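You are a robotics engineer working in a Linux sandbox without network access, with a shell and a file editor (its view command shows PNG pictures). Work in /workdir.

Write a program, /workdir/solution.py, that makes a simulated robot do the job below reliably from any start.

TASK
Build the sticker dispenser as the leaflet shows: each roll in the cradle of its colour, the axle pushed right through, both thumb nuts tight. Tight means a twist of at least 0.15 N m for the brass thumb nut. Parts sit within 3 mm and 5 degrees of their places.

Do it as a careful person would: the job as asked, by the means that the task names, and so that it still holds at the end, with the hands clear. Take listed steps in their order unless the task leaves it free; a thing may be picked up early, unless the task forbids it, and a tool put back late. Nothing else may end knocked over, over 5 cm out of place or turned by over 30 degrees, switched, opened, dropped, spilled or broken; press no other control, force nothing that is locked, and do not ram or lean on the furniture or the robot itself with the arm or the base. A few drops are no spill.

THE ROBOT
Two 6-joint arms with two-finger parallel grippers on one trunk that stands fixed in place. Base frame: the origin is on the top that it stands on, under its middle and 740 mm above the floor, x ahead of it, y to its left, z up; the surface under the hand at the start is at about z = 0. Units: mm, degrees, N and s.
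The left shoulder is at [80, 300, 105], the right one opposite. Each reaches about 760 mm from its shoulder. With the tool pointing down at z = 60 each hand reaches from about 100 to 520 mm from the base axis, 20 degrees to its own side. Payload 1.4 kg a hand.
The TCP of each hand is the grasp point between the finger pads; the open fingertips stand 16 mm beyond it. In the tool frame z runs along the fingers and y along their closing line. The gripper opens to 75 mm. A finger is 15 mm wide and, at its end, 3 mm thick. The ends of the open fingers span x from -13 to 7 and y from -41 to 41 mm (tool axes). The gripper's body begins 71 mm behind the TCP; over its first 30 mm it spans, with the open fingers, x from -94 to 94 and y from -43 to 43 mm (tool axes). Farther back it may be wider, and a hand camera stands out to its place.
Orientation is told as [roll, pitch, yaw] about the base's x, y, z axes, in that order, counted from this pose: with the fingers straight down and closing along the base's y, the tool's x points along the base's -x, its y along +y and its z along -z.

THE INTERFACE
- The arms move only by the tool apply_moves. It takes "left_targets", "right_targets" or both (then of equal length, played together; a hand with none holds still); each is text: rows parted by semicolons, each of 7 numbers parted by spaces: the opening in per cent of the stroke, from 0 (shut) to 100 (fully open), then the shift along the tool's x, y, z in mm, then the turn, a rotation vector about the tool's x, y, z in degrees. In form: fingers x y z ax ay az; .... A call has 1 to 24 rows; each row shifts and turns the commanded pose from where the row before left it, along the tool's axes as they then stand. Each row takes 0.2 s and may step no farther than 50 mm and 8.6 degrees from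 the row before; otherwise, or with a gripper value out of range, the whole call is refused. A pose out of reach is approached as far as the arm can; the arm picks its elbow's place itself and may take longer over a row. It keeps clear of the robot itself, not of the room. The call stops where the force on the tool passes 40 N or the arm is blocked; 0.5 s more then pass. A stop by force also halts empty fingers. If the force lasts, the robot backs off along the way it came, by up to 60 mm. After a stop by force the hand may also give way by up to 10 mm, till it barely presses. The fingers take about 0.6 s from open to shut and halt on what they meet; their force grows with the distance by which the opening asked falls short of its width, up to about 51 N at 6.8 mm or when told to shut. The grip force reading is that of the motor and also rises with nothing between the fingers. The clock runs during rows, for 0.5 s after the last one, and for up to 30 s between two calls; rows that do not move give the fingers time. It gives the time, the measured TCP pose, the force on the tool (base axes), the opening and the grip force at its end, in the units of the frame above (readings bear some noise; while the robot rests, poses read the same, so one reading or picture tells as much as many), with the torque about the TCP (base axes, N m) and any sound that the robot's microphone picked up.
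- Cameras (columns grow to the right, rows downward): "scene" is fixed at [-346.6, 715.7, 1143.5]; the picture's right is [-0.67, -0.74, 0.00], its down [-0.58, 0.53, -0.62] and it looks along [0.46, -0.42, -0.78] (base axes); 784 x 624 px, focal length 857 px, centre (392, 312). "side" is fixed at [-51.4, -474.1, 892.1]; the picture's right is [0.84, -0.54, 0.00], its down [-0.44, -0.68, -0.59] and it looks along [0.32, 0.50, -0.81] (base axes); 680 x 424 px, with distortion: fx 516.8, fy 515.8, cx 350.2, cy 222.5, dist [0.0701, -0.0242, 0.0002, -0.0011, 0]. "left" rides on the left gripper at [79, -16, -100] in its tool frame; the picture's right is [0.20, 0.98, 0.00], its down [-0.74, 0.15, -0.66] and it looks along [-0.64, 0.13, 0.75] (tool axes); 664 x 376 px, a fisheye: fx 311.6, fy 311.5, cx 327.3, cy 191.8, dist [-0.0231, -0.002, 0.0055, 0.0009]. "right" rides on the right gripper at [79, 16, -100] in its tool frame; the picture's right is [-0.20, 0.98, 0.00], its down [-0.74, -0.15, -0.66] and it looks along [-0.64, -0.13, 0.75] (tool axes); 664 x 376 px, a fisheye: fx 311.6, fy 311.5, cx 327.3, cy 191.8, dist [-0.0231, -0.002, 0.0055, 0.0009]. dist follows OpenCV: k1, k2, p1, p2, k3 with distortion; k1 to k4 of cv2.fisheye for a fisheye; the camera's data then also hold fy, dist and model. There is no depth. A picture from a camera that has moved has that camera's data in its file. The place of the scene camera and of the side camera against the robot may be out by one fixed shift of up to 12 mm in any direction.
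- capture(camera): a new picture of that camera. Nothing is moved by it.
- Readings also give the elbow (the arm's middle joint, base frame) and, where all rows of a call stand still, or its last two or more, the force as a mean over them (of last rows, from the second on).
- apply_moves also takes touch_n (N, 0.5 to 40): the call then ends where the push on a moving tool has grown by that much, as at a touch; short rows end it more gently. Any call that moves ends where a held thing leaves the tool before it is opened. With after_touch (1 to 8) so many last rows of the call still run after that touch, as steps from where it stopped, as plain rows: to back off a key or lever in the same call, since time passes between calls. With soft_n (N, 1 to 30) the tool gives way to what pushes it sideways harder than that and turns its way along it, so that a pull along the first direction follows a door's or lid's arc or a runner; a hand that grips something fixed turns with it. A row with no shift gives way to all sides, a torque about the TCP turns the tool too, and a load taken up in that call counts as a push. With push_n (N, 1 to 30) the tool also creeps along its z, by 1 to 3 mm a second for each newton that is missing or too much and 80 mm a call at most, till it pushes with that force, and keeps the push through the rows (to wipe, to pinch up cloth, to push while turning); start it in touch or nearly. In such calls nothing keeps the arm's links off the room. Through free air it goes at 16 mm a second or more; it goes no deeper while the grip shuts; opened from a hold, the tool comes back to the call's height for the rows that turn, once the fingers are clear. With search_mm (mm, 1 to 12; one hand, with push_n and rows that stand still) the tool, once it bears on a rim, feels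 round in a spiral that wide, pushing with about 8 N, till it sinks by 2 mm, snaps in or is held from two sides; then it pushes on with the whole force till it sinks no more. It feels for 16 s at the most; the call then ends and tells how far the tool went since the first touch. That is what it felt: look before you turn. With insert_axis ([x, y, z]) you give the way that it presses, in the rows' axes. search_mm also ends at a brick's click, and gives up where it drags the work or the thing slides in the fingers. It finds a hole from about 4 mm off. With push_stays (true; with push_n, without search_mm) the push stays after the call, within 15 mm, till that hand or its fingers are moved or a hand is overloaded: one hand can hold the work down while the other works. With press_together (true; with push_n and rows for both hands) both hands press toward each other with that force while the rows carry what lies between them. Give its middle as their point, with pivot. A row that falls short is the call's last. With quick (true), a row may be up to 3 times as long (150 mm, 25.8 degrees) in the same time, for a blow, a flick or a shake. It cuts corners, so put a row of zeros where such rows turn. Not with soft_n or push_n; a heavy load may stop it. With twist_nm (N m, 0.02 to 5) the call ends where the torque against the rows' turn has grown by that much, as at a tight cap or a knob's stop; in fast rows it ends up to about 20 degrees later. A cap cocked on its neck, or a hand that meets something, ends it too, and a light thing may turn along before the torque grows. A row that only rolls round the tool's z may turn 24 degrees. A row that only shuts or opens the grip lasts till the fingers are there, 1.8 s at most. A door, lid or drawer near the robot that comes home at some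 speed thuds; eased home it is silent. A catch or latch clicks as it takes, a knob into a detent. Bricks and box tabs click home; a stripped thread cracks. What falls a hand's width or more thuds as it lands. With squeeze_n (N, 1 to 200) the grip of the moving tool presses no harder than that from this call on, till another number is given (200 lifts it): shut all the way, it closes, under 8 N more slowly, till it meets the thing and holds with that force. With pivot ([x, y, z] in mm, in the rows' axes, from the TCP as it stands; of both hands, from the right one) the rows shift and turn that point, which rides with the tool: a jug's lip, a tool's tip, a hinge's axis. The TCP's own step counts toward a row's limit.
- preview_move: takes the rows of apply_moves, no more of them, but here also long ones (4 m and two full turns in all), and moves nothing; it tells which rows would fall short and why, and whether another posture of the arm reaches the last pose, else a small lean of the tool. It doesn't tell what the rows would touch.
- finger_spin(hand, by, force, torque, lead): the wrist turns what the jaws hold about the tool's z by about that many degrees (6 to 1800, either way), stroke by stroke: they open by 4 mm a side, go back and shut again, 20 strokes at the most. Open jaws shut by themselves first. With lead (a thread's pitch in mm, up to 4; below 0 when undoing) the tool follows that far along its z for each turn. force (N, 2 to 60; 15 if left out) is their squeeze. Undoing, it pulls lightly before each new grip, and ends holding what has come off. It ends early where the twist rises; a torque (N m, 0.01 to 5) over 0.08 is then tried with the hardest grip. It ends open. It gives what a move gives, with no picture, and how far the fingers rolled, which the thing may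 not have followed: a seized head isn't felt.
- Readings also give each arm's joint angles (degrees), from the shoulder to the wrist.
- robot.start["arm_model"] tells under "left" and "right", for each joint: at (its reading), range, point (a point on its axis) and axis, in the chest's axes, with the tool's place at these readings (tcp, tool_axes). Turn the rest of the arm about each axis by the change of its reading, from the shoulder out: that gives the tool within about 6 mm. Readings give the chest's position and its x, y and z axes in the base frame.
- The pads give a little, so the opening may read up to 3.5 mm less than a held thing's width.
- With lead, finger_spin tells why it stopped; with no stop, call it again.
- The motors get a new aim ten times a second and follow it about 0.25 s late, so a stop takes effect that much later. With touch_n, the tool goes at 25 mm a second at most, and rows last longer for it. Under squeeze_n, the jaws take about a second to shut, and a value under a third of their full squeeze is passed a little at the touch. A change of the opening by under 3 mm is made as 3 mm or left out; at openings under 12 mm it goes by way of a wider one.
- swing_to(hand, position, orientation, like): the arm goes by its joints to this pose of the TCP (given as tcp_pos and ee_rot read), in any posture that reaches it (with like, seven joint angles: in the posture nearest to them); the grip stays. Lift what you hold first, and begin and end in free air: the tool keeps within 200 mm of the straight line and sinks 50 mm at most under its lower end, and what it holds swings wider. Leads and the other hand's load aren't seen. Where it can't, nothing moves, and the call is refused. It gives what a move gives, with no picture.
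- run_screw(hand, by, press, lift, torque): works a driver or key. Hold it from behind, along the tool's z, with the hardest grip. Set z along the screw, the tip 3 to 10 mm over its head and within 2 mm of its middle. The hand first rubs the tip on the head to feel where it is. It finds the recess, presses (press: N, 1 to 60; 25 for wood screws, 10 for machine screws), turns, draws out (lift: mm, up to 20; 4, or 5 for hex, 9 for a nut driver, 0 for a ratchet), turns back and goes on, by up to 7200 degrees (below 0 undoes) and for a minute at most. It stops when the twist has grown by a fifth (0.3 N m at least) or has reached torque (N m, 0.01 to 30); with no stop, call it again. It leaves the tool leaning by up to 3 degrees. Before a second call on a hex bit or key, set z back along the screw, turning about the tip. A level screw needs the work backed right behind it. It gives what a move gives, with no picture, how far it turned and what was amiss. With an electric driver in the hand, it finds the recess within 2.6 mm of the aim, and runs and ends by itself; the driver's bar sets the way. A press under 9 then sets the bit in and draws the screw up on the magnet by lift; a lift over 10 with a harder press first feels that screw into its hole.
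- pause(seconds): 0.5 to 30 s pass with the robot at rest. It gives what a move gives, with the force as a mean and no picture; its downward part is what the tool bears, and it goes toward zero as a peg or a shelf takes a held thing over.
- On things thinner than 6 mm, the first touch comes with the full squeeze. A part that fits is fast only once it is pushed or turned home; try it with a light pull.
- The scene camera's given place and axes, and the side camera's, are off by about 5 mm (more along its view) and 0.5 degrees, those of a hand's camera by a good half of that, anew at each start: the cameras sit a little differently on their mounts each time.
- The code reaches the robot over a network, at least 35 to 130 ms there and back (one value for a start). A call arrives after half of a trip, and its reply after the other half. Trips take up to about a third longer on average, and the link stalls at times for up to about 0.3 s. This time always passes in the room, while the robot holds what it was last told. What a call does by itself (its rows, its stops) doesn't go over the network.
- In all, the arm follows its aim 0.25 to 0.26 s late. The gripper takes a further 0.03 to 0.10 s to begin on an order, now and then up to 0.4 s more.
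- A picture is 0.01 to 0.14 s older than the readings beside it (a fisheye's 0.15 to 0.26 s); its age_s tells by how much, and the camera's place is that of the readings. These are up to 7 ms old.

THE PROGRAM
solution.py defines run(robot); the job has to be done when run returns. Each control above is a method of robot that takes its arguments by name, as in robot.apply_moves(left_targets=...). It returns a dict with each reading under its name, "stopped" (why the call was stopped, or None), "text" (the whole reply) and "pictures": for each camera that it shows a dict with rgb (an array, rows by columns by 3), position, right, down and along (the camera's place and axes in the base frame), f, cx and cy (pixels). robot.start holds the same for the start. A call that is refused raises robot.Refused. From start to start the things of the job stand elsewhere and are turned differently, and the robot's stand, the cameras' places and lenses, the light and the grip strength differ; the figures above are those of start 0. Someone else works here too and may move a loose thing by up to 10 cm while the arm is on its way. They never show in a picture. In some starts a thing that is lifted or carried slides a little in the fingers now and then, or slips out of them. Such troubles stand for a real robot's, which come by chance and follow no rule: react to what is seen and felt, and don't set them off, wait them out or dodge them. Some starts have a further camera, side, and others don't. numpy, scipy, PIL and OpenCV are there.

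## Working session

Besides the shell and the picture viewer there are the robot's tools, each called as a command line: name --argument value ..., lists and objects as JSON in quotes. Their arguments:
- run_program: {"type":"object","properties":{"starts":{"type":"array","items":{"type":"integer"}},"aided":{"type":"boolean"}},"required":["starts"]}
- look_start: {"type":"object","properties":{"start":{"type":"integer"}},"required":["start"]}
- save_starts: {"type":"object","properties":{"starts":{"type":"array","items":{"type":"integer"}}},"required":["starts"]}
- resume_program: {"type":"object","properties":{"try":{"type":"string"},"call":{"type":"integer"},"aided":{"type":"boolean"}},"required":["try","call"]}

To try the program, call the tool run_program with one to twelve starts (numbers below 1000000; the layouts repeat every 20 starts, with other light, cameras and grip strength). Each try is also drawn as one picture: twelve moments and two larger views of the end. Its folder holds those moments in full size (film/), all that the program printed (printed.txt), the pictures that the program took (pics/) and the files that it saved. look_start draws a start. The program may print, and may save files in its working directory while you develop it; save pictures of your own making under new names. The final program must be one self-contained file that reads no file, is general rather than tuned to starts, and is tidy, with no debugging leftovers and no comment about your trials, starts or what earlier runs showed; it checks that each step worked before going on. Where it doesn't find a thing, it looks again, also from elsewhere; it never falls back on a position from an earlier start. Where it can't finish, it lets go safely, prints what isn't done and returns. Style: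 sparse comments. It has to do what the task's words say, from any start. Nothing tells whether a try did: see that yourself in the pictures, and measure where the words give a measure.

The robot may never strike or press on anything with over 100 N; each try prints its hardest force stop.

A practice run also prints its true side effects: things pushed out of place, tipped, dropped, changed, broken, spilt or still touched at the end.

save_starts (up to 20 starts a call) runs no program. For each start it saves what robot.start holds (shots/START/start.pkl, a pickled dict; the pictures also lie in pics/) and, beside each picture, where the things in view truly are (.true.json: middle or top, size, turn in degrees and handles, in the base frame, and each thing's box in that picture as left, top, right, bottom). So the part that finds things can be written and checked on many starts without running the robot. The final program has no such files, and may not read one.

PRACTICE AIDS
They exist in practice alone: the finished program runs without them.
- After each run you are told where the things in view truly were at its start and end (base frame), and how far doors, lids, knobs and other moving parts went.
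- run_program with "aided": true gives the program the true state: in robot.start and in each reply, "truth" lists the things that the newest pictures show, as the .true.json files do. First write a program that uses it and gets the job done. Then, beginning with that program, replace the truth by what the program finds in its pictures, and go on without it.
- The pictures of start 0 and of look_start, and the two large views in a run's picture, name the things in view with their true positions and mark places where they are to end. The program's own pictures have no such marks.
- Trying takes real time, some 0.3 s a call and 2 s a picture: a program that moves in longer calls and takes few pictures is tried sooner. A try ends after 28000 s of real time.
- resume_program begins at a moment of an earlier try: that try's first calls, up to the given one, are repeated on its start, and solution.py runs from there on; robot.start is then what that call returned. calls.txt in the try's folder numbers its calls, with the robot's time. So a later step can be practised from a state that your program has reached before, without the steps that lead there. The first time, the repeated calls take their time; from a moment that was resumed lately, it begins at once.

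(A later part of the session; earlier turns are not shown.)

```bash
cd /workdir; cat src/f_arm.py src/g_parts.py src/e_belief.py
```

```text
# ---------------------------------------------------------------- one arm

class Trouble(Exception):
    """A step did not work; the caller may look again and retry."""


class Dropped(Trouble):
    pass


class Arm:
    STROKE = 75.5
    SHAKE = np.array([1, 1, -1, 1, -1, 1])

    def __init__(self, robot, side, belief):
        self.robot, self.side, self.belief = robot, side, belief
        s = 1 if side == 'left' else -1
        axes = np.array([(0.2029 * s, 0.9792, 0), (-0.7385, 0.153 * s, -0.6566), (-0.643, 0.1333 * s, 0.7542)]).T
        self.mount = pose((78.6, -16.3 * s, -100), Rotation.from_matrix(axes).as_matrix())
        self.fingers = [(build_finger(way, way != s), way) for way in (1, -1)]
        self.finger_skins = [(np.vstack([finger.skin(3.5, 10, 16), HEEL.skin(9) * (1, way, 1)]), way) for finger, way in self.fingers]
        self.palm_skin = np.vstack([PALM.skin(16), CAMERA_BODY.skin(14)])
        self.droop = np.zeros(6)
        self.heading = np.zeros(6)
        self.q = None
        self.note(robot.start)
        self.lens = {**robot.start['pictures'][side], 'rgb': np.zeros_like(robot.start['pictures'][side]['rgb'])}
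        self.command, self.opening = self.reading, self.width
        self.part = self.grip = self.hold = None
        self.sure, self.shunned = True, []
        self.balance = np.ones(3)

    def note(self, reply):
        self.reply = reply
        self.reading = pose(reply[self.side + '_tcp_pos'], attitude(*reply[self.side + '_ee_rot']))
        self.width = reply[self.side + '_width']
        q = joints(self.side, self.reading)
        if self.q is not None:
            self.belief.drift(self.side, abs(q - self.q))
            self.droop *= np.exp(-abs(q - self.q).max() / 25)
        self.q = q

    @property
    def T(self):
        return self.belief.frames(self.side, self.q)[-1]

    def aim(self, T):
        return self.belief.readings(self.side, T)[0]

    def solids(self, T, width):
        return [(finger, T @ pose((0, way * width / 2, 0))) for finger, way in self.fingers] + [(PALM, T)]

    def skin(self, width, load=False):
        """Points on the hand and on what it holds, and the extra berth that each needs."""
        hand = np.vstack([skin + (0, way * width / 2, 0) for skin, way in self.finger_skins] + [self.palm_skin])
        held = act(self.hold, self.part.skin) if load and self.part else np.zeros((0, 3))
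        return np.vstack([hand, held]), np.r_[np.clip(-(hand[:, 2] + 25) / 12, 0, 5), np.zeros(len(held))]

    def _send(self, poses, **options):
        """Plays the poses; True if the twist given among the options ended the move."""
        for first in range(0, len(poses), 24):
            rows = []
            for T in poses[first:first + 24]:
                step = gap(np.eye(4), inv(self.command) @ T).round(4)
                self.command = self.command @ nudge(step)
                rows.append(self.row(step))
            try:
                self.note(self.robot.apply_moves(**{self.side + '_targets': ';'.join(rows)}, **options))
                halt = self.reply['stopped'] or ('out of reach' if 'out of reach' in self.reply['text'] else None)
            except self.robot.Refused as refusal:
                halt = str(refusal)
            short = gap(self.command, self.reading)
            if halt:
                self.command, self.heading = self.reading, np.zeros(6)
            if self.part and not self.holding():
                raise Dropped(f'the {self.part.name} slipped out')
            if halt and 'twist_nm' in options and 'torque grew' in halt:
                return True
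            if halt == 'out of reach' and norm(short[:3]) < 10 and norm(short[3:]) < 5:
                self.sync()
            elif halt:
                raise Trouble(f'the {self.side} arm halted: {halt}')
        return False

    def holding(self):
        return self.width > self.part.grip_width - max(1.2, min(6, self.part.grip_width / 3))

    def touches(self, hold):
        """Whether the pads would touch the part if it sat in the hand like this."""
        x, y, z = act(hold, self.part.skin).T
        return ((abs(y) > self.width / 2 - 2) & (abs(z - 2) < 16) & (x < 9) & (x > z - 24)).any()

    @staticmethod
    def lag(q):
        """By how much friction holds each joint behind its command."""
        return np.array([0.22, 0.51 + 0.06 * abs(Belief.loads(q)[0]), 0.54, 0.37, 0.34, 0.37])

    def drive(self, qs, **options):
        poses, last = [], self.command
        for q in qs:
            sag = np.eye(6)[1] * (0.04 * Belief.loads(q)[0] + 0.15 * bool(self.part))
            T = chain(self.side, np.clip(q - sag - self.droop, LOWEST - 1, HIGHEST + 1))[-1]
            step = gap(last, T)
            n = int(max(norm(step[:3]) / 49, norm(step[3:]) / 8.5)) + 1
            poses += [moved(last, step * (k + 1) / n) for k in range(n)]
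            last = T
        return self._send(poses, **options)

    def follow(self, qs, rest=0):
        """Goes through the joint readings, leading each joint by what its friction holds back."""
        led, last = [], self.q
        for q in qs:
            self.heading = np.clip(self.heading + (q - last) / 0.35, -1, 1)
            led.append(q + self.lag(q) * self.heading)
            last = q
        self.drive(led + led[-1:] * rest)

    def line(self, T, pace=6.0, rest=0):
        """A straight move at so many millimetres a row."""
        start = self.T
        step = gap(start, T)
        shares = eased(max(norm(step[:3]) / pace, norm(step[3:]) / 4))
        self.follow([self.aim(moved(start, step * share)) for share in shares], rest)

    def shake(self, T, size=1.0, rows=12):
        """Swings the command about T less and less, which leaves each joint in the middle of its friction."""
        q = self.aim(T)
        sizes = np.r_[np.linspace(2.3 * size, 0.4, rows - 1) * (-1.0) ** np.arange(rows - 1), 0]
        self.drive([q + s * self.SHAKE * (self.lag(q) + 0.05) for s in sizes])
        self.belief.drift(self.side, np.array([0.5, 0, 0, 0, 0, 0]))
        self.heading = np.zeros(6)
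        return q - self.q

    def miss(self, T, within, points):
        """How far the tool's points are from where they are at T, in units of the tolerance."""
        return max((abs(act(T, points) - act(self.T, points)) / within).max(), norm(gap(self.T, T)[3:]) / 1.2)

    def settle(self, T, within, points=(0, 0, 0), tries=3):
        """Brings the tool to T in free air."""
        if self.miss(T, np.maximum(within, 3), points) > 1:
            self.line(T)
        for _ in range(tries):
            if self.miss(T, within, points) > 1:
                self.droop = np.clip(self.droop - 0.5 * self.shake(T), -1.5, 1.5)

    def sync(self):
        """Relative moves let the robot's commanded pose stray from the one kept here; a swing on the spot sets it anew."""
        rot = Rotation.from_matrix(self.command[:3, :3] @ DOWN).as_euler('xyz', degrees=True)
        with contextlib.suppress(self.robot.Refused):
            self.note(self.robot.swing_to(hand=self.side, position=self.command[:3, 3].tolist(), orientation=rot.tolist(),
                                          like=self.reply[self.side + '_joint angles']))

    def row(self, step):
        return ' '.join(f'{v:.4f}' for v in (min(100, 100 * self.opening / self.STROKE), *step))

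    def preview(self, qs):
        """What the robot says of a way through the joint readings."""
        poses = [self.command] + [chain(self.side, q)[-1] for q in qs[::-1][::len(qs) // 24 + 1][::-1]]
        rows = [self.row(gap(np.eye(4), inv(A) @ B)) for A, B in zip(poses, poses[1:])]
        try:
            return self.robot.preview_move(**{self.side + '_targets': ';'.join(rows)})['text']
        except self.robot.Refused:
            return ''

    def allowed(self, q):
        """Close to its own body, only the robot can tell whether it would go there."""
        text = self.preview([q]) if own_room(self.side, q) < 8 else ''
        return 'fall short' not in text or 'another posture' in text

    def set_opening(self, width, **options):
        self.opening = min(width, self.STROKE)
        self._send([self.command] * 2, **options)


def eased(rows):
    """Shares of the way after each row, for a move that speeds up and slows down."""
    n = int(np.ceil(rows + 1.2))
    speeds = np.minimum(np.minimum(np.arange(n) + 0.8, n - np.arange(n) - 0.4), 2)
    return np.cumsum(speeds) / speeds.sum()


# ---------------------------------------------------------------- the parts and the ways to hold them

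class Grip:
    """A tool pose in a part's frame, with the point `at` between the pads, `depth` short of the fingertips."""

    def __init__(self, R, at, depth, width, wide, loose, cost=0.0):
        self.T = pose(np.asarray(at) - R @ (0, 0, 15.3 - depth), R)
        self.depth, self.width, self.wide, self.loose, self.cost = depth, width, wide, loose, cost


def spins(axis, step, flip=None):
    turns = turn(np.outer(np.arange(0, 360, step), axis))
    return poses_of((0, 0, 0), turns if flip is None else np.vstack([turns, turns @ turn(180 * flip)]))


def across(lean, yaw=90):
    """Fingers closing along x, leaning along y."""
    return turn(X * lean) @ attitude(0, 0, yaw)


def lying(tilt, height, step, last=180):
    """Ways to rest on a level top: tilted about x, turned about the vertical, the middle so high above it."""
    return [(turn(Z * yaw) @ turn(X * tilt), height) for yaw in range(0, last, step)]


class Part:
    """T is the pose where the part rests, or None while it is unknown or in a hand; last is where it was last known to rest."""
    axis, colour, squeeze, askew, pinches = None, None, 200, (), ()
    mark, pivot, tolerance, play = np.zeros(3), np.zeros(3), (2.4, 4.5), np.ones(3)

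    def __init__(self, name, near, goal, colour=None):
        self.name, self.near, self.goal, self.colour = name, np.asarray(near, float), goal, colour or self.colour
        self.shape = copy.copy(self.shape)
        self.T = self.last = self.grip_width = None

    def nearest_twin(self, T, like):
        """Of the poses that look the same as T, the one that is turned most like another."""
        twins = T @ self.twins
        T = twins[np.einsum('kij,ij->k', twins[:, :3, :3], like[:3, :3]).argmax()]
        if self.axis is not None:
            T = T @ pose(R=turn(self.axis * (turn_of(T[:3, :3].T @ like[:3, :3]) @ self.axis)))
        return T

    def off(self, T, goal):
        T = self.nearest_twin(T, goal)
        return norm((act(T, self.mark) - act(goal, self.mark)) * self.play), norm(gap(goal, T)[3:])

    def seated(self):
        return all(np.less(self.off(self.T, self.goal), (4.5, 10))) and abs(self.T - self.goal)[2, 3] < 1.5

    def home(self):
        return self.T is not None and all(np.less(self.off(self.T, self.goal), self.tolerance))


class Plate(Part):
    shape, skin, twins, size = PLATE, PLATE.skin(6), spins(Z, 180), 3
    rests, tolerance = lying(90, 1.5, 10, 360) + lying(0, 24, 10), (2.2, 3.2)
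    pivot, give = -20 * Z, (0.7, 0.4, 0.3, 5, 0.3, 0.5)
    pinches = [Grip(attitude(0, lean, 0), (36.5 - lean / 10, 0, lean / 10 - 6), 5, 3, 22, 22) for lean in (0, 10, 20, 30)]
    grips = [Grip(attitude(0, lean, 0), (0, 0, 13), depth, 3, 22, 16, (11 - depth) / 3)
             for lean in range(-50, 51, 10) for depth in (11, 5)]


class Roll(Part):
    shape, skin, twins, size, axis, squeeze = ROLL, ROLL.skin(7), spins(Y, 15, Z), 22, Y, 25
    rests, tolerance, play = lying(0, 27.5, 15) + lying(90, 11, 180), (2.1, 3.5), np.array([0.6, 1, 0.6])
    give, pinches = (1, 2.5, 0.7, 2, 0.3, 2), [Grip(DOWN, (0, 0, 27.5), 8, 22, 32.5, 32.5)]
    askew = lying(20, 29, 20, 360) + lying(45, 27, 30, 360) + lying(70, 20, 60, 360)
    grips = [Grip(across(lean), across(lean) @ (0.5 + depth / 4, 0, 0), depth, 55, 73, 64, (17 - depth) / 5)
             for lean in range(-60, 61, 10) for depth in (17, 14, 11, 7)]
    grips += [Grip(DOWN, (0, 0, 20), 12, 22, 38, 29, 4.0)]


class Axle(Part):
    shape, skin, twins, size, axis, colour = AXLE, AXLE.skin(7), spins(Y, 10), 8, Y, 'red'
    rests, mark, tip, give, slack = lying(-1.5, 7, 4, 360), -112 * Y, 123 * Y, (1, 5, 0.8, 0.3, 0.1, 0.4), 1.6
    grips = [Grip(across(lean, yaw), (0, y, 0), depth, 19.6, 36, 32, abs(y + 112) / 6 + (12 - depth) / 4)
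             for lean in range(-50, 51, 10) for yaw in (90, -90) for y in (-112, -115) for depth in (12, 8)]
    grips += [Grip(across(lean, yaw), (0, -15, 0), depth, 7.7, 26, 22, (13 - depth) / 5)
              for lean in range(-40, 41, 20) for yaw in (90, -90) for depth in (13, 6)]

    def threaded(self, T):
        if T is None:
            return False
        tip = act(T, self.tip)
        return SLOTS[0] - 3 < tip[1] < SLOTS[-1] + 40 and norm(tip[[0, 2]] - (0, AXLE_LEVEL)) < 16 and T[1, 1] > 0.98

    def home(self):
        """The first plate, if it stands upright, keeps the knob from going too far."""
        return self.threaded(self.T) and (self.T - self.goal)[1, 3] > -self.slack


class Bar(Part):
    shape, skin, twins, size = BAR, BAR.skin(7), spins(Z, 180, Y), 5
    rests = lying(0, 2.3, 4)
    grips = [Grip(across(lean), (0, y, 0), depth, 20, 38, 28, abs(y) / 40 + (12 - depth) / 5)
             for lean in range(-40, 41, 10) for y in (0, -30, 30) for depth in (12, 2)]


class Nut(Part):
    shape, skin, twins, size, axis, colour, squeeze = NUT, NUT.skin(4), spins(Z, 15, X), 12, Z, 'brass', 25
    rests, tight, tolerance = lying(0, 6, 180) + lying(90, 11, 20), False, (2.8, 8.0)
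    askew = lying(20, 9, 45, 360) + lying(45, 12, 30, 360) + lying(70, 12, 30, 360)
    grips = [Grip(attitude(0, lean, 0), (0, 0, 0), 4.5 - abs(lean) / 15, 22, 40, 34) for lean in range(-50, 51, 10)]
    grips += [Grip(attitude(0, lean, 0), (0, 0, 0), 5, 22, 38, 32, 2.0) for lean in (-90, -80, -65, 65, 80)]
    grips += [Grip(attitude(0, lean, 0), attitude(0, lean, 0) @ (4, 0, 0), 0.5, 22, 38, 32, 2.0) for lean in (-55, -45)]
    grips += [Grip(attitude(0, lean, 0), (0, 0, 0), -abs(lean) / 30, 22, 32, 30, 2.5) for lean in range(-45, 46, 15)]
    grips += [Grip(attitude(0, lean, 0), (0, 0, 0), 2.5, 22, 30, 29, 3.5) for lean in (-90, -80, -65, 65, 80)]

    def started(self):
        return self.T is not None and norm((self.T - self.goal)[:2, 3]) < 7 and -4 < (self.T - self.goal)[2, 3] < 12

    def home(self):
        return self.tight and super().home()


# ---------------------------------------------------------------- where the hands truly are

class Belief:
    """A Kalman filter that turns joint readings into true tool poses in the kit's frame.

    Its state is the kit's shift and turn and, for each arm, joint offsets, sag under load,
    the seat of the foot, the seat of the tool and the play left in each joint.
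    """
    OFFSET, SAG, SEAT, TOOL, PLAY = slice(0, 6), slice(6, 10), slice(10, 16), slice(16, 22), slice(22, 28)
    SPREAD = np.array([1.5, 1.5, 2, 2.5, 2.5, 2.5, 0.1, 0.2, 0.4, 0.4, 5, 5, 3, 0.6, 0.6, 0.3,
                       1.2, 1.2, 1.5, 0.25, 0.25, 0.1, 0.17, 0.07, 0.07, 0.1, 0.14, 0.1])
    PICTURE_NOISE = np.diag(np.array([0.2, 0.2, 0.3, 0.06, 0.06, 0.06]) ** 2)

    def __init__(self):
        self.kit = pose((305, 55, 0))
        self.index = {'left': 3 + np.arange(28), 'right': 31 + np.arange(28)}
        self.x = np.zeros(59)
        self.P = np.diag(np.r_[25, 25, 3, self.SPREAD, self.SPREAD] ** 2)

    @staticmethod
    def loads(q):
        """Rough gravity torques on the four middle joints (N m)."""
        a = np.radians(q)
        upper, fore, hand = a[..., 1], a[..., 1] + a[..., 2] - 0.24, a[..., 1:4].sum(-1)
        x, y = 0.5 * np.cos(a[..., 5]), -0.5 * np.sin(a[..., 5])
        y, z = y * np.cos(a[..., 4]) + 0.55 * np.sin(a[..., 4]), 1 + 0.55 * np.cos(a[..., 4]) - y * np.sin(a[..., 4])
        wrist = x * np.cos(hand) + z * np.sin(hand)
        elbow = wrist + 4.7 * (np.sin(fore) - 1)
        return np.stack([elbow + 7.8 * np.sin(upper), elbow, wrist, y * np.cos(hand)], -1)

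    def base(self, x=None):
        """The robot's base frame, seen from the kit."""
        x = self.x if x is None else x
        return inv(self.kit @ pose((x[0], x[1], 0), turn(Z * x[2])))

    def _errors(self, side, q, x):
        own = x[self.index[side]]
        bend = np.zeros(np.shape(q)) + own[self.OFFSET] + own[self.PLAY]
        bend[..., 1:5] += own[self.SAG] * self.loads(q)
        return self.base(x) @ pose(FOOT[side]) @ nudge(own[self.SEAT]) @ pose(-FOOT[side]), bend, nudge(own[self.TOOL])

    def frames(self, side, q, x=None):
        stand, bend, tool = self._errors(side, q, self.x if x is None else x)
        frames = stand @ chain(side, q + bend)
        frames[-1] = frames[-1] @ tool
        return frames

    def readings(self, side, T):
        """The joint readings at which the tool truly stands at T, and the degrees to spare."""
        stand, _, tool = self._errors(side, np.zeros(6), self.x)
        true = joints(side, inv(stand) @ T @ inv(tool))
        q = true - self._errors(side, true, self.x)[1]
        return q, spare(q)

    def drift(self, side, travel):
        play = self.index[side][self.PLAY]
        kept = np.exp(-travel / np.array([0.5, 4, 4, 4, 3, 3]))
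        self.x[play] *= kept
        self.P[play] *= kept[:, None]
        self.P[:, play] *= kept
        self.P[play, play] += self.SPREAD[self.PLAY] ** 2 * (1 - kept ** 2)

    def loosen(self, side, share):
        self.P[self.index[side], self.index[side]] += share * self.SPREAD ** 2

    def unsettle(self, step):
        self.P[:3, :3] += np.diag(step[[0, 1, 5]] ** 2 + (0.5, 0.5, 0.05))

    def doubt(self, side, q):
        """How the tool's pose, in its own axes, hangs on the state, and its covariance."""
        back = inv(self.frames(side, q)[-1])
        C = np.zeros((6, len(self.x)))
        for k in (0, 1, 2, *self.index[side]):
            x = self.x.copy()
            x[k] += 0.01
            C[:, k] = gap(np.eye(4), back @ self.frames(side, q, x)[-1]) / 0.01
        return C, C @ self.P @ C.T + self.PICTURE_NOISE

    def learn(self, side, q, T, spread):
        C, before = self.doubt(side, q)
        gain = self.P @ C.T @ np.linalg.inv(before)
        start = self.x
        for _ in range(2):
            error = gap(np.eye(4), inv(self.frames(side, q)[-1]) @ T)
            self.x = start + gain @ (error + C @ (self.x - start))
        self.P = self.P - gain @ (before - spread) @ gain.T
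```

```bash
cd /workdir; echo 63; tail -32 runs/026_start63/printed.txt | cut -c1-200; echo; echo 64; tail -50 runs/026_start64/printed.txt | cut -c1-200; ls runs/026_start64; cat src/z_dev.py
```

```text
63
  gauge plate 5 ok 0.87/112 [-0.6  0.2 -0.  -0.3  0.   0.1]
  gauge plate 6 ok 0.90/117 [-0.7  0.4 -0.  -0.7 -0.1 -0.1]
  gauge plate 7 ok 0.78/117 [-0.7 -0.1 -0.1 -0.1 -0.1  0.1]
  gauge axle FAILED 0.25/27 [-0.  0. -0.  0.  0. -0.]
Traceback (most recent call last):
  File "solution.py", line 2218, in run
    _run(robot)
    ~~~~^^^^^^^
  File "solution.py", line 2070, in run
    job.work()
    ~~~~~~~~^^
  File "solution.py", line 2041, in work
    self.put_right(checked)
    ~~~~~~~~~~~~~~^^^^^^^^^
  File "solution.py", line 2028, in put_right
    self.review(parts)
    ~~~~~~~~~~~^^^^^^^
  File "solution.py", line 2175, in _rev
    _review(self, parts); print('REVIEW wrong:', [p.name for p in parts if not p.home()]); truth(self, 'review')
    ~~~~~~~^^^^^^^^^^^^^
  File "solution.py", line 2022, in review
    if not (self.gauge(part, views) or locked or self.refit(part, views)):
                                                 ~~~~~~~~~~^^^^^^^^^^^^^
  File "solution.py", line 2091, in g
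    r = f(self, *a, **k)
  File "solution.py", line 1527, in refit
    frame = pose(T[:3, 3])
                 ~^^^^^^^
TypeError: 'NoneType' object is not subscriptable
kit [279.91  88.02   0.  ]
real 1180s cpu 110s pics 126
                                                                                                                                                                                                        

64
    line err [  9.4 -16.1  -7.7  -5.9  -1.8  -0.7] F [-4.5, -1.2, -1.9]
    line err [  4.8 -33.7  -8.2  -8.1  -0.8  -3. ] F [3.0, -16.4, 1.1]
[746] pic 119 right kit 0.58/399 [-0.51 -1.62 -0.26 -0.15  0.19 -0.21] 
    line err [  7.9 -16.2  -7.8  -5.7  -1.4  -0.9] F [-1.6, -2.1, -1.0]
    line err [  3.5 -33.9  -7.9  -8.2  -0.7  -3.1] F [1.9, -14.5, 1.9]
[752] pic 120 right kit 0.55/399 [-0.35 -1.37 -0.19 -0.17  0.14 -0.17] 
    line err [  6.3 -16.4  -7.6  -5.5  -1.   -1. ] F [-3.5, -0.5, -3.3]
    line err [  4.9 -33.7  -5.6  -8.   -0.7  -2.7] F [2.7, -14.7, 2.5]
[757] pic 121 right kit 0.57/400 [-0.3  -1.35 -0.13 -0.16  0.09 -0.11] 
    line err [  2.  -16.7  -8.8  -5.6  -0.3  -0.9] F [-3.2, -0.9, -2.3]
    line err [ -3.5 -34.4  -9.2  -8.1   0.9  -2.4] F [1.3, -14.4, 2.9]
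[763] pic 122 right kit 0.62/366 [-0.45 -0.87 -0.1  -0.06  0.12 -0.06] 
    line err [ -0.1 -16.8  -9.2  -5.9   0.1  -0.7] F [-3.7, -1.4, -3.1]
    line err [-1.7 -1.4 -2.4 -0.4  0.6  0.2] F [-0.2, 0.0, -4.0]
[769] pic 123 right kit 0.55/335 [-0.67  0.83  0.21  0.22  0.13  0.13] 
  held axle 0.78/93 v1 sure at [  -1.1 -250.9   32.    -6.7    0.    -0.1] hold [-84.8   0.2  88.6] chg [1.7 1.3 0.5]
[775] pic 124 left kit 0.68/477 [ 0.01 -0.01 -1.13  0.23  0.09  0.01] 
  watch True
[775] pic 125 right kit 0.55/359 [ 0.35 -0.11  0.47  0.09 -0.11  0.07] 
[775] pic 126 left kit 0.64/596 [ 0.08 -0.14 -0.13  0.05 -0.01  0.04] 
  held axle 0.64/240 v2 sure at [   0.8 -251.4   30.2   -7.7    0.    -0.9] hold [-83.1  -1.3  90.1] chg [1.7 1.5 1. ]
    line err [-0.9 -3.4 -2.8 -1.5  0.3  0.2] F [2.6, -1.9, 1.5]
    line err [-1.2 -3.4 -3.2 -1.4  0.3  0.4] F [1.1, -0.3, -0.2]
    shake [-1.2 -3.4 -3.2 -1.4  0.3  0.4] -> [-1.9 -2.2 -3.1 -1.   0.3  0.3]
    shake [-1.9 -2.2 -3.1 -1.   0.3  0.3] -> [ 0.3 -1.1 -1.6 -0.6  0.1  0.1]
    shake [ 0.3 -1.1 -1.6 -0.6  0.1  0.1] -> [-0.  -0.6 -0.7 -0.1  0.3  0. ]
[790] pic 127 right kit 0.51/272 [-0.72  1.78  0.48  0.25  0.05  0.31] 
[790] pic 128 left kit 0.60/450 [ 0.16  0.09  0.3  -0.05 -0.11  0.01] 
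  held axle 0.69/287 v2 sure at [  -0.5 -230.2   -1.6   -0.3    0.    -0.2] hold [-82.   -2.4  91.6] chg [1.1 1.5 0.5]
    shake [-0.8  1.6 -1.1 -0.3  0.3 -0.2] -> [-0.3 -1.8 -0.4 -0.1  0.  -0.4]
    shake [-0.3 -1.8 -0.4 -0.1  0.  -0.4] -> [ 0.4 -0.3 -0.3 -0.2 -0.1 -0.1]
    shake [ 0.4 -0.3 -0.3 -0.2 -0.1 -0.1] -> [-0.5  0.1 -1.4 -0.1  0.2  0.1]
[802] pic 129 right kit 0.54/326 [-0.38  1.48  0.24  0.11 -0.02  0.33] 
  LOOSEN ('left', 0.016)
[802] pic 130 left kit 0.61/427 [ 0.17 -0.63  0.51 -0.11 -0.11  0.01] 
  held axle 0.65/281 v2 sure at [  -1.6 -230.2   -1.5   -0.1    0.     0.3] hold [-81.7  -2.6  91.9] chg [0.3 0.2 0.1]
    shake [-1.   1.5 -1.4 -0.1  0.2  0.3] -> [ 0.5 -0.5 -0.2 -0.1 -0.1 -0.1]
    shake [ 0.5 -0.5 -0.2 -0.1 -0.1 -0.1] -> [-0.6  0.2  0.4 -0.1  0.  -0.1]
[810] pic 131 right kit 0.51/329 [-0.37  1.27  0.2   0.08  0.01  0.32] 
[810] pic 132 left kit 0.60/564 [ 0.1   0.18  0.19 -0.05 -0.01 -0.03] 
  held axle 0.74/301 v2 sure at [  -2.  -230.1    1.4    0.     0.     0.4] hold [-82.4  -2.1  91.4] chg [-0.7 -0.5 -0.1]
    shake [-1.2  1.6  1.2  0.  -0.   0.4] -> [-0.1 -1.4 -0.3  0.1  0.  -0.3]
    shake [-0.1 -1.4 -0.3  0.1  0.  -0.3] -> [ 0.5  0.2 -0.  -0.2 -0.1  0. ]
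    shake [ 0.5  0.2 -0.  -0.2 -0.1  0. ] -> [-0.9  0.3  0.3 -0.1  0.2  0. ]
[821] pic 133 right kit 0.53/364 [-0.1   1.11  0.01  0.07 -0.02  0.24] 
[821] pic 134 left kit 0.58/525 [ 0.06  0.13  0.21 -0.05 -0.02 -0.03] 
  held axle 0.67/274 v2 sure at [  -1.5 -230.    -0.    -0.1    0.     0.2] hold [-82.3  -2.2  91.8] chg [0.1 0.5 0.1]
  [828] travel left [ 20. -20.  95.  80.   0.   0.] err [ 0.2  0.4  0.3  0.1 -0.3  0.3]
    line err [ 0.4 -1.4 -0.  -0.1  0.2 -0. ] F [3.6, -1.6, -1.0]
  BASE SLID (array([11.1 ,  2.97,  0.  ,  0.  ,  0.  , -6.04]),)
calls.txt
film
film.png
pics
printed.txt
solution.py


# ---- dev instrumentation (not in the final file)
import pickle, time, traceback, sys
np.set_printoptions(precision=2, suppress=True, linewidth=200)
LOG, CALLS = [], []
STATE = dict(n=0, job=None)
def _t():
    j = STATE['job']
    return max(a.reply['time_s'] for a in j.arms) if j else 0
def _items(job, view):
    return [(p.name, type(p).__name__, T) for p in job.parts for shape, T, m in view.blockers if shape is p.shape]
def wrap(cls, name, after):
    f = getattr(cls, name)
    def g(self, *a, **k):
        r = f(self, *a, **k)
        after(self, r, *a, **k)
        return r
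    setattr(cls, name, g)
def _snap(job, v, arm):
    STATE['job'] = job; STATE['n'] += 1; v.n = STATE['n']; v.T0 = v.tool; job.last = v
    v.rec = dict(n=v.n, side=arm.side, rgb=v.raw, lens=v.lens, T=v.T, tool=v.tool, width=arm.width, q=arm.q, items=_items(job, v), fits=[], t=_t(), mount=arm.mount,
                 partner=(job.other(arm).T, job.other(arm).width), balance=v.balance)
    v.rec['call'] = job.robot.n
    if not LOG and BOOT: v.rec.update(boot=STATE['boot'], arms=BOOT['arms'])
    LOG.append(v.rec)
_vi = View.__init__
def _vinit(self, picture):
    _vi(self, picture); self.raw = picture['rgb']
View.__init__ = _vinit
wrap(Scene, 'snap', _snap)
def _loc(job, f, v, arm, guess=None):
    v.rec.update(board=job.board, T=v.T, tool=v.tool, items=_items(job, v), mount=arm.mount, balance=v.balance)
    print(f'[{_t():.0f}] pic {v.n} {arm.side} kit {f.share:.2f}/{f.count:.0f}', gap(v.T0, v.tool), '' if v.located else 'NOT LOCATED')
wrap(Scene, 'localise', _loc)
wrap(Belief, 'unsettle', lambda b, r, *a: print('  BASE SLID', a))
wrap(Belief, 'loosen', lambda b, r, *a: print('  LOOSEN', a))
wrap(Scene, 'calibrate_camera', lambda j, f, arm, v: print('  mount', arm.side, f'{f.share:.2f}', arm.mount[:3, 3]))
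_align = align
def align(views, shape, *a, **k):
    STATE['fit'] = _align(views, shape, *a, **k); return STATE['fit']
_fh = Job.fit_held
def _held(job, arm, views):
    p = arm.part; h0 = arm.hold; T = _fh(job, arm, views)
    f = _align(views, p.shape, T, (.05,) * 6, None, (2,))
    for v in views: v.rec['fits'].append((p.name, type(p).__name__, T))
    print(f'  held {p.name} {f.share:.2f}/{f.count:.0f} v{len(views)}', 'sure' if arm.sure else 'UNSURE', 'at', gap(p.nearest_twin(p.goal, T), T).round(1), 'hold', arm.hold[:3, 3].round(1), 'chg', gap(h0, arm.hold)[[0, 2, 4]].round(1))
    return T
Job.fit_held = _held
def _refit(job, ok, p, views, *a, **k):
    f = STATE['fit']
    for v in views: v.rec['fits'].append((p.name, type(p).__name__, p.T if ok else f.T))
    print(f'  refit {p.name} {"ok" if ok else "FAILED"} {rating(p, views, f, True):.2f} n{f.count:.0f}', *((p.T[:3, 3].round(1), 'off %.1f mm %.1f deg' % p.off(p.T, p.goal)) if ok else ()))
wrap(Job, 'refit', _refit)
_detect = detect
def detect(p, views, *a):
    t = time.process_time(); m, T = _detect(p, views, *a)
    print(f'  detect {p.name} {m:.2f}', [v.n for v in views], *((T[:3, 3].round(1), 'y', T[:3, 1], 'z', T[:3, 2]) if T is not None else ()), f'{time.process_time() - t:.0f}s')
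    return m, T
_gauge = Job.gauge
def _g(job, p, views):
    ok = _gauge(job, p, views); f = _align(views, p.shape, p.T if ok else p.goal, (.05,) * 6, None, (2,))
    for v in views: v.rec['fits'].append((p.name, type(p).__name__, f.T))
    print(f'  gauge {p.name} {"ok" if ok else "FAILED"} {f.share:.2f}/{f.count:.0f}', gap(p.goal, f.T).round(1)); return ok
Job.gauge = _g
_pinch = Job.pinch
def _p(job, p):
    print('PINCH', p.name); _pinch(job, p)
Job.pinch = _p
wrap(Arm, 'preview', lambda a, t, qs: 'short' in t and print('    preview', a.side, len(qs), t[:160].replace('\n', ' ')))
wrap(Job, 'study', lambda j, ok, p, T, *a: print('  study', p.name, ok, p.T[:3, 3] if ok else ''))
wrap(Job, 'watch', lambda j, ok, *a: print('  watch', ok))
_note = Arm.note
def _n(self, reply):
    _note(self, reply)
    heard = [l for l in reply.get('text', '').split('\n') if l and not l.startswith(('left_', 'right_', 'chest', 'time_s', 'left joints allow', 'right joints allow', 'stops so far', 'head pan'))]
    if reply.get('stopped') or heard: print('    REPLY', reply.get('stopped'), heard)
    if hasattr(self, 'command'): CALLS.append(dict(side=self.side, t=reply['time_s'], cmd=joints(self.side, self.command), q=self.q, gap=gap(self.command, self.reading), droop=self.droop.copy(), heading=self.heading.copy(), part=self.part and self.part.name, F=reply[self.side + '_contact_force'], ja=reply[self.side + '_joint angles'], by=sys._getframe(3).f_code.co_name))
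Arm.note = _n
_shake = Arm.shake
def _sh(self, T, *a, **k):
    b = gap(T, self.T); r = _shake(self, T, *a, **k); print('    shake', b.round(1), '->', gap(T, self.T).round(1)); return r
Arm.shake = _sh
wrap(Arm, 'line', lambda s, r, T, *a, **k: print('    line err', gap(T, s.T).round(1), 'F', s.reply[s.side + '_contact_force']))
wrap(Arm, 'set_opening', lambda s, r, w, **k: print('    opening', w, '->', s.width, s.reply[s.side + '_grasp_force']))
wrap(Scene, 'travel', lambda j, r, arm, q, *a, **k: print(f'  [{arm.reply["time_s"]:.0f}] travel', arm.side, q.round(0), 'err', gap(j.belief.frames(arm.side, q)[-1], arm.T).round(1)))
_plan = plan
def plan(scene, part, *a, **k):
    t = time.process_time(); m = _plan(scene, part, *a, **k)
    print('PLAN', part.name, m.arm.side, f'cost {m.cost:.1f}', 'final' if m.final else f'via {m.end[:3, 3]}', 'w', m.grip.width, 'z', (m.start @ m.grip.T)[:3, 2], (m.end @ m.grip.T)[:3, 2], f'{time.process_time() - t:.1f}s')
    return m
_run = run
SKIP = ()
_install = Job.install
def _inst(self, part):
    if not any(k in part.name for k in SKIP): _install(self, part)
Job.install = _inst
_review = Job.review
def _rev(self, parts):
    _review(self, parts); print('REVIEW wrong:', [p.name for p in parts if not p.home()]); truth(self, 'review')
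Job.review = _rev
_strain = Job.strain
def _st(arm, poses, idle):
    r = _strain(arm, poses, idle); print('STRAIN', arm.side, f'z {poses[0][2, 3] - 14:.1f} idle {idle:.2f} most {r:.2f} turned {norm(gap(poses[0], arm.T)[3:]):.0f}'); return r
Job.strain = staticmethod(_st)
wrap(Arm, 'drive', lambda s, r, qs, **k: k.get('twist_nm') and print('WIND', s.side, r, f'z {s.T[2, 3] - 14:.1f}', s.reply[s.side + '_wrist_torque'][2]))
BOOT, CALL0, experiment = None, 0, None
class Proxy:
    def __init__(self, robot): self._r, self.n, self.start, self.Refused = robot, CALL0, dict(robot.start), robot.Refused
    def __getattr__(self, name):
        f = getattr(self._r, name)
        def g(**k):
            self.n += 1
            return f(**k)
        return g
def truth(job, label=''):
    if not job.robot.start.get('truth'): return
    r = job.robot.capture(camera='scene')
    things = sorted(r['truth'], key=lambda t: t['centre'][1])
    o = (inv(job.belief.base()) @ job.board)[:2, 3]
    o = [min(v, key=lambda a: abs(a - c)) for v, c in zip(((280, 330), range(-70, 181, 50)), o)]
    print('TRUTH', label, o)
    for kind, unit_ in (('plate', 0), ('roll', 16.5), ('axle', 0)):
        print('   ', kind, *[f"{t['centre'][0] - o[0]:.0f},{(t['centre'][1] - o[1] - unit_ + 16.5) % 33 - 16.5:.1f},{t['centre'][2]:.0f}/{t.get('tilt')}" for t in things if kind in t['name']], sep='  ')
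_survey = Job.survey
def _sv(self):
    if not BOOT: return _survey(self)
    b = self.belief; b.kit, b.x, b.P, self.board = BOOT['kit'], BOOT['x'], BOOT['P'], BOOT['board']
    STATE['job'] = self; STATE['boot'] = (b.kit, b.x.copy(), b.P.copy())
    for arm in self.arms:
        arm.mount, arm.balance = BOOT['arms'][arm.side]['mount'], BOOT['arms'][arm.side]['balance']
    for p in self.parts:
        if p.name in BOOT['parts']: self.record(p, BOOT['parts'][p.name])
    if experiment:
        experiment(self); raise Trouble('experiment over')
Job.survey = _sv
def run(robot):
    t = time.time()
    robot = Proxy(robot)
    if BOOT:
        robot.start['pictures'] = {s: {**a['lens'], 'rgb': np.zeros((376, 664, 3), 'u1')} for s, a in BOOT['arms'].items()}
    try:
        _run(robot)
        print('END', f'{_t():.0f}')
    except Exception:
        traceback.print_exc(file=sys.stdout)
    finally:
        j = STATE['job']
        if j: print('kit', inv(j.belief.base())[:3, 3])
        print(f'real {time.time() - t:.0f}s cpu {time.process_time():.0f}s pics {STATE["n"]}')
        for r in LOG: r['rgb'] = cv2.imencode('.png', r['rgb'])[1]
        pickle.dump(LOG, open('log.pkl', 'wb')); pickle.dump(CALLS, open('calls.pkl', 'wb'))
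        print(' ' * 3000)
```

```bash
cd /workdir; tail -8 runs/026_start64/calls.txt | cut -c1-260; ls runs/026_start64/pics | tail -3; grep -nE "^PLAN|Trying|REVIEW|PINCH" runs/026_start64/printed.txt | cut -c1-150| tail -8; awk '/PLAN axle/{f=1} f' runs/026_start64/printed.txt | head -75 | cut -c1-170
```

```text
455 821.1 s apply_moves
456 821.3 s capture
457 822.3 s capture
458 824.1 s swing_to
459 824.3 s preview_move
460 828.5 s apply_moves
461 830.6 s apply_moves
462 830.7 s capture
508_left.png
513_right.json
513_right.png
225:PLAN yellow roll left cost 1.9 final w 55 z [ 0.   -0.17 -0.99] [-0.   -0.17 -0.98] 0.3s
246:PLAN green roll right cost 3.0 final w 55 z [ 0.07 -0.5  -0.87] [ 0.    0.5  -0.87] 0.2s
272:PLAN blue roll left cost 1.7 final w 55 z [ 0.14 -0.3  -0.94] [-0.   -0.34 -0.94] 0.1s
295:PLAN red roll right cost 1.6 final w 55 z [ 0.32  0.07 -0.94] [ 0.    0.34 -0.94] 0.4s
320:PLAN orange roll right cost 1.7 final w 55 z [-0.01  0.17 -0.99] [ 0.    0.17 -0.98] 0.3s
356:REVIEW wrong: []
357:PLAN axle left cost 4.6 final w 19.6 z [ 0.   -0.34 -0.94] [ 0.6  -0.34 -0.72] 1.3s
420:PLAN axle right cost 5.7 final w 19.6 z [-0.07  0.47 -0.88] [ 0.    0.64 -0.77] 2.1s
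PLAN axle left cost 4.6 final w 19.6 z [ 0.   -0.34 -0.94] [ 0.6  -0.34 -0.72] 1.3s
  [527] travel left [-32.  50.  45.  77. -16. -59.] err [-0.2  0.   2.2  0.  -0.2  0.1]
[527] pic 83 left kit 0.88/296 [-0.05  1.66 -0.46  0.16  0.09  0.24] 
  refit axle ok 0.79 n97 [130.6  -0.2  27.5] off 133.8 mm 0.6 deg
    line err [-2.  -0.8 -3.2  0.2  0.6 -0.4] F [-4.0, 3.2, -0.8]
    line err [ 0.6 -0.3  1.1 -0.2  0.1 -0.1] F [-1.0, 1.2, 2.0]
    opening 0 -> 18.9 50.2
    line err [-0.8  0.1 -2.9  0.2  0.4 -0. ] F [-5.7, 5.2, -2.7]
  [540] travel left [-71.  53.  49.  44.  28. -37.] err [-3.3  1.3 -3.2 -0.   0.9  0.3]
[540] pic 84 left kit 0.99/153 [-1.7  -0.78  0.18 -0.06 -0.09 -0.17] 
  held axle 0.65/64 v1 sure at [  -6.7 -231.7   11.9   -0.     0.     0.6] hold [108.   -1.  -36.4] chg [-0.5 -1.   0.5]
[551] pic 85 right kit 0.77/615 [ 0.47 -1.07 -0.36 -0.09  0.12 -0.28] 
  watch True
[551] pic 86 left kit 0.94/164 [ 0.42 -0.19  0.28 -0.08 -0.06 -0.01] 
  LOOSEN ('right', 0.016)
[551] pic 87 right kit 0.71/774 [ 0.22  0.14 -0.29 -0.01  0.06 -0.03] 
  held axle 0.55/178 v2 sure at [  -4.  -234.4    9.9   -0.8    0.     0. ] hold [106.8  -0.7 -32.7] chg [-1.3  3.8 -0.9]
    line err [-1.2  1.3 -6.6  0.2  0.9 -0.1] F [-1.7, 7.6, -0.5]
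    line err [-0.4 -0.6 -2.2 -0.1  0.7 -0.1] F [-5.1, 16.6, -3.6]
    shake [-0.4 -0.6 -2.2 -0.1  0.7 -0.1] -> [-0.9  0.3 -0.9 -0.4  0.7  0. ]
    shake [-0.9  0.3 -0.9 -0.4  0.7  0. ] -> [-1.1 -1.1 -1.7  0.1  0.4 -0.1]
    shake [-1.1 -1.1 -1.7  0.1  0.4 -0.1] -> [-0.9 -0.7 -3.5 -0.2  0.2 -0. ]
[565] pic 88 left kit 0.95/215 [-0.49 -0.12 -0.3   0.    0.   -0.09] 
[565] pic 89 right kit 0.69/669 [ 0.15  0.32 -0.06  0.06 -0.03  0.08] 
  held axle 0.47/153 v2 sure at [  -1.2 -231.9   -4.2   -0.4    0.    -0.2] hold [107.4  -0.7 -32.9] chg [ 0.6 -0.2 -0.2]
    line err [-1.1  1.  -2.3  0.2  0.2 -0.1] F [-1.6, 7.8, -1.7]
    shake [-1.1  1.  -2.3  0.2  0.2 -0.1] -> [-0.5 -0.2  4.  -0.4  0.1  0.2]
    shake [-0.5 -0.2  4.  -0.4  0.1  0.2] -> [-0.3  0.2 -4.6  0.3  0.2 -0.1]
    shake [-0.3  0.2 -4.6  0.3  0.2 -0.1] -> [-0.8  1.7  0.8  0.2  0.2 -0.1]
[577] pic 90 left kit 0.95/209 [ 0.25  0.44 -0.59  0.07  0.02  0.01] 
  LOOSEN ('right', 0.016)
  LOOSEN ('right', 0.064)
[577] pic 91 right kit 0.71/751 [ 0.59  1.21 -0.19  0.01  0.03  0.13] 
  held axle 0.53/175 v2 sure at [  -0.5 -229.4    0.5    0.1    0.    -0.1] hold [107.5  -0.7 -32.9] chg [ 0.1  0.  -0.1]
  [586] travel right [-20. -20.  95.  80.   0.   0.] err [-0.6  0.1  0.1  0.   0.1  0.2]
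    line err [ 0.5 -1.2 -0.9  0.2 -0.1  0.1] F [1.6, -9.6, 0.0]
[588] pic 92 left kit 0.94/191 [-1.49 -0.88 -0.32  0.   -0.01 -0.19] 
    line err [ 1.3  1.1 -2.4  0.3 -0.1  0.3] F [1.4, -7.5, -0.6]
[591] pic 93 left kit 0.94/170 [-1.1  -0.54 -0.05  0.03 -0.03 -0.15] 
    line err [ 0.3  0.6 -2.5  0.5  0.2  0.2] F [1.0, -6.1, -0.7]
[594] pic 94 left kit 0.95/204 [-0.89 -0.63 -0.11 -0.03  0.01 -0.16] 
    line err [ 1.   0.1 -1.6  0.1  0.1  0.4] F [0.6, -5.1, -1.6]
[597] pic 95 left kit 0.94/218 [-0.59 -0.68 -0.04 -0.04  0.   -0.13] 
    line err [ 0.6  1.2 -1.1 -0.   0.4  0.2] F [1.6, -5.2, -0.4]
[600] pic 96 left kit 0.84/229 [-0.74 -0.81 -0.17 -0.02  0.05 -0.19] 
    line err [ 1.1 -0.  -1.1 -0.2  0.3  0.3] F [1.8, -4.5, -0.5]
[603] pic 97 left kit 0.76/221 [-0.28 -0.67  0.11 -0.08  0.02 -0.17] 
    line err [ 0.9  0.2 -1.1 -0.3  0.1  0.2] F [2.3, -4.2, -0.1]
[606] pic 98 left kit 0.77/192 [-0.31 -0.54  0.17 -0.    0.04 -0.15] 
[606] pic 99 left kit 0.69/200 [ 0.03 -0.08  0.04  0.02  0.03 -0.03] 
  held axle 0.08/1 v1 UNSURE at [  0.5 -14.1  -1.6  -0.3   0.    0.1] hold [107.5  -0.7 -32.9] chg [0. 0. 0.]
    line err [-0.2 -0.5 -1.  -0.3  0.1  0.1] F [2.1, -3.4, 0.4]
[610] pic 100 left kit 0.70/188 [ 0.04 -0.28  0.12 -0.01  0.   -0.08] 
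  held axle 0.00/0 v1 UNSURE at [-0.2  2.4 -1.5 -0.3  0.  -0. ] hold [107.5  -0.7 -32.9] chg [0. 0. 0.]
[610] pic 101 left kit 0.71/195 [ 0.05 -0.07 -0.02  0.02  0.01 -0.04] 
  held axle 0.00/0 v1 UNSURE at [-0.1  2.4 -1.5 -0.3  0.  -0. ] hold [107.5  -0.7 -32.9] chg [0. 0. 0.]
    opening 32 -> 31.9 0.0
    line err [ 0.1 -0.5 -3.1  0.1  0.2 -0.1] F [2.4, -2.7, -0.8]
[614] pic 102 left kit 0.75/226 [ 0.95  0.61 -0.04  0.   -0.04  0.11] 
  refit axle FAILED 0.00 n0
[622] pic 103 left kit 0.88/630 [-0.15 -1.07  0.05 -0.22 -0.01 -0.22] 
[628] pic 104 left kit 0.72/850 [ 1.08  0.68 -0.33 -0.16  0.02  0.17] 
  study axle True [13.19 -5.21 29.73]
PLAN axle right cost 5.7 final w 19.6 z [-0.07  0.47 -0.88] [ 0.    0.64 -0.77] 2.1s
  [642] travel left [ 20. -20.  95.  80.   0.   0.] err [-0.8 -0.5 -0.2  0.1  0.  -0.1]
  [647] travel right [40. 21. 86. 57. 26. 37.] err [ 0.9 -1.3  0.8 -0.2 -0.1 -0.3]
[647] pic 105 right kit 0.61/422 [ 0.36 -2.29  0.77 -0.11 -0.09 -0.22] 
  refit axle ok 0.63 n40 [12.2 -4.4 29.9] off 1.7 mm 15.2 deg
    line err [-0.   2.3  2.3  0.7 -0.5  0.4] F [-0.6, -1.8, 0.0]
    shake [-0.   2.3  2.3  0.7 -0.5  0.4] -> [-0.8 -0.6 -0.1 -0.1  0.   0.1]
    line err [-0.5 -1.3  0.4  0.3  0.2 -0.1] F [0.8, -0.8, 1.8]
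    opening 0 -> 20.5 50.9
    line err [-8.5 -4.6 -7.8 -1.6  1.6  1.4] F [-2.0, -2.5, -5.6]
  [666] travel right [  1.   1. 117.  61.  41.  92.] err [ 15.2 -13.    4.1  -2.1  -3.9  -1.6]
[666] pic 106 right kit 0.52/439 [ 1.4  -1.95  0.13 -0.12 -0.2  -0.29] 
```

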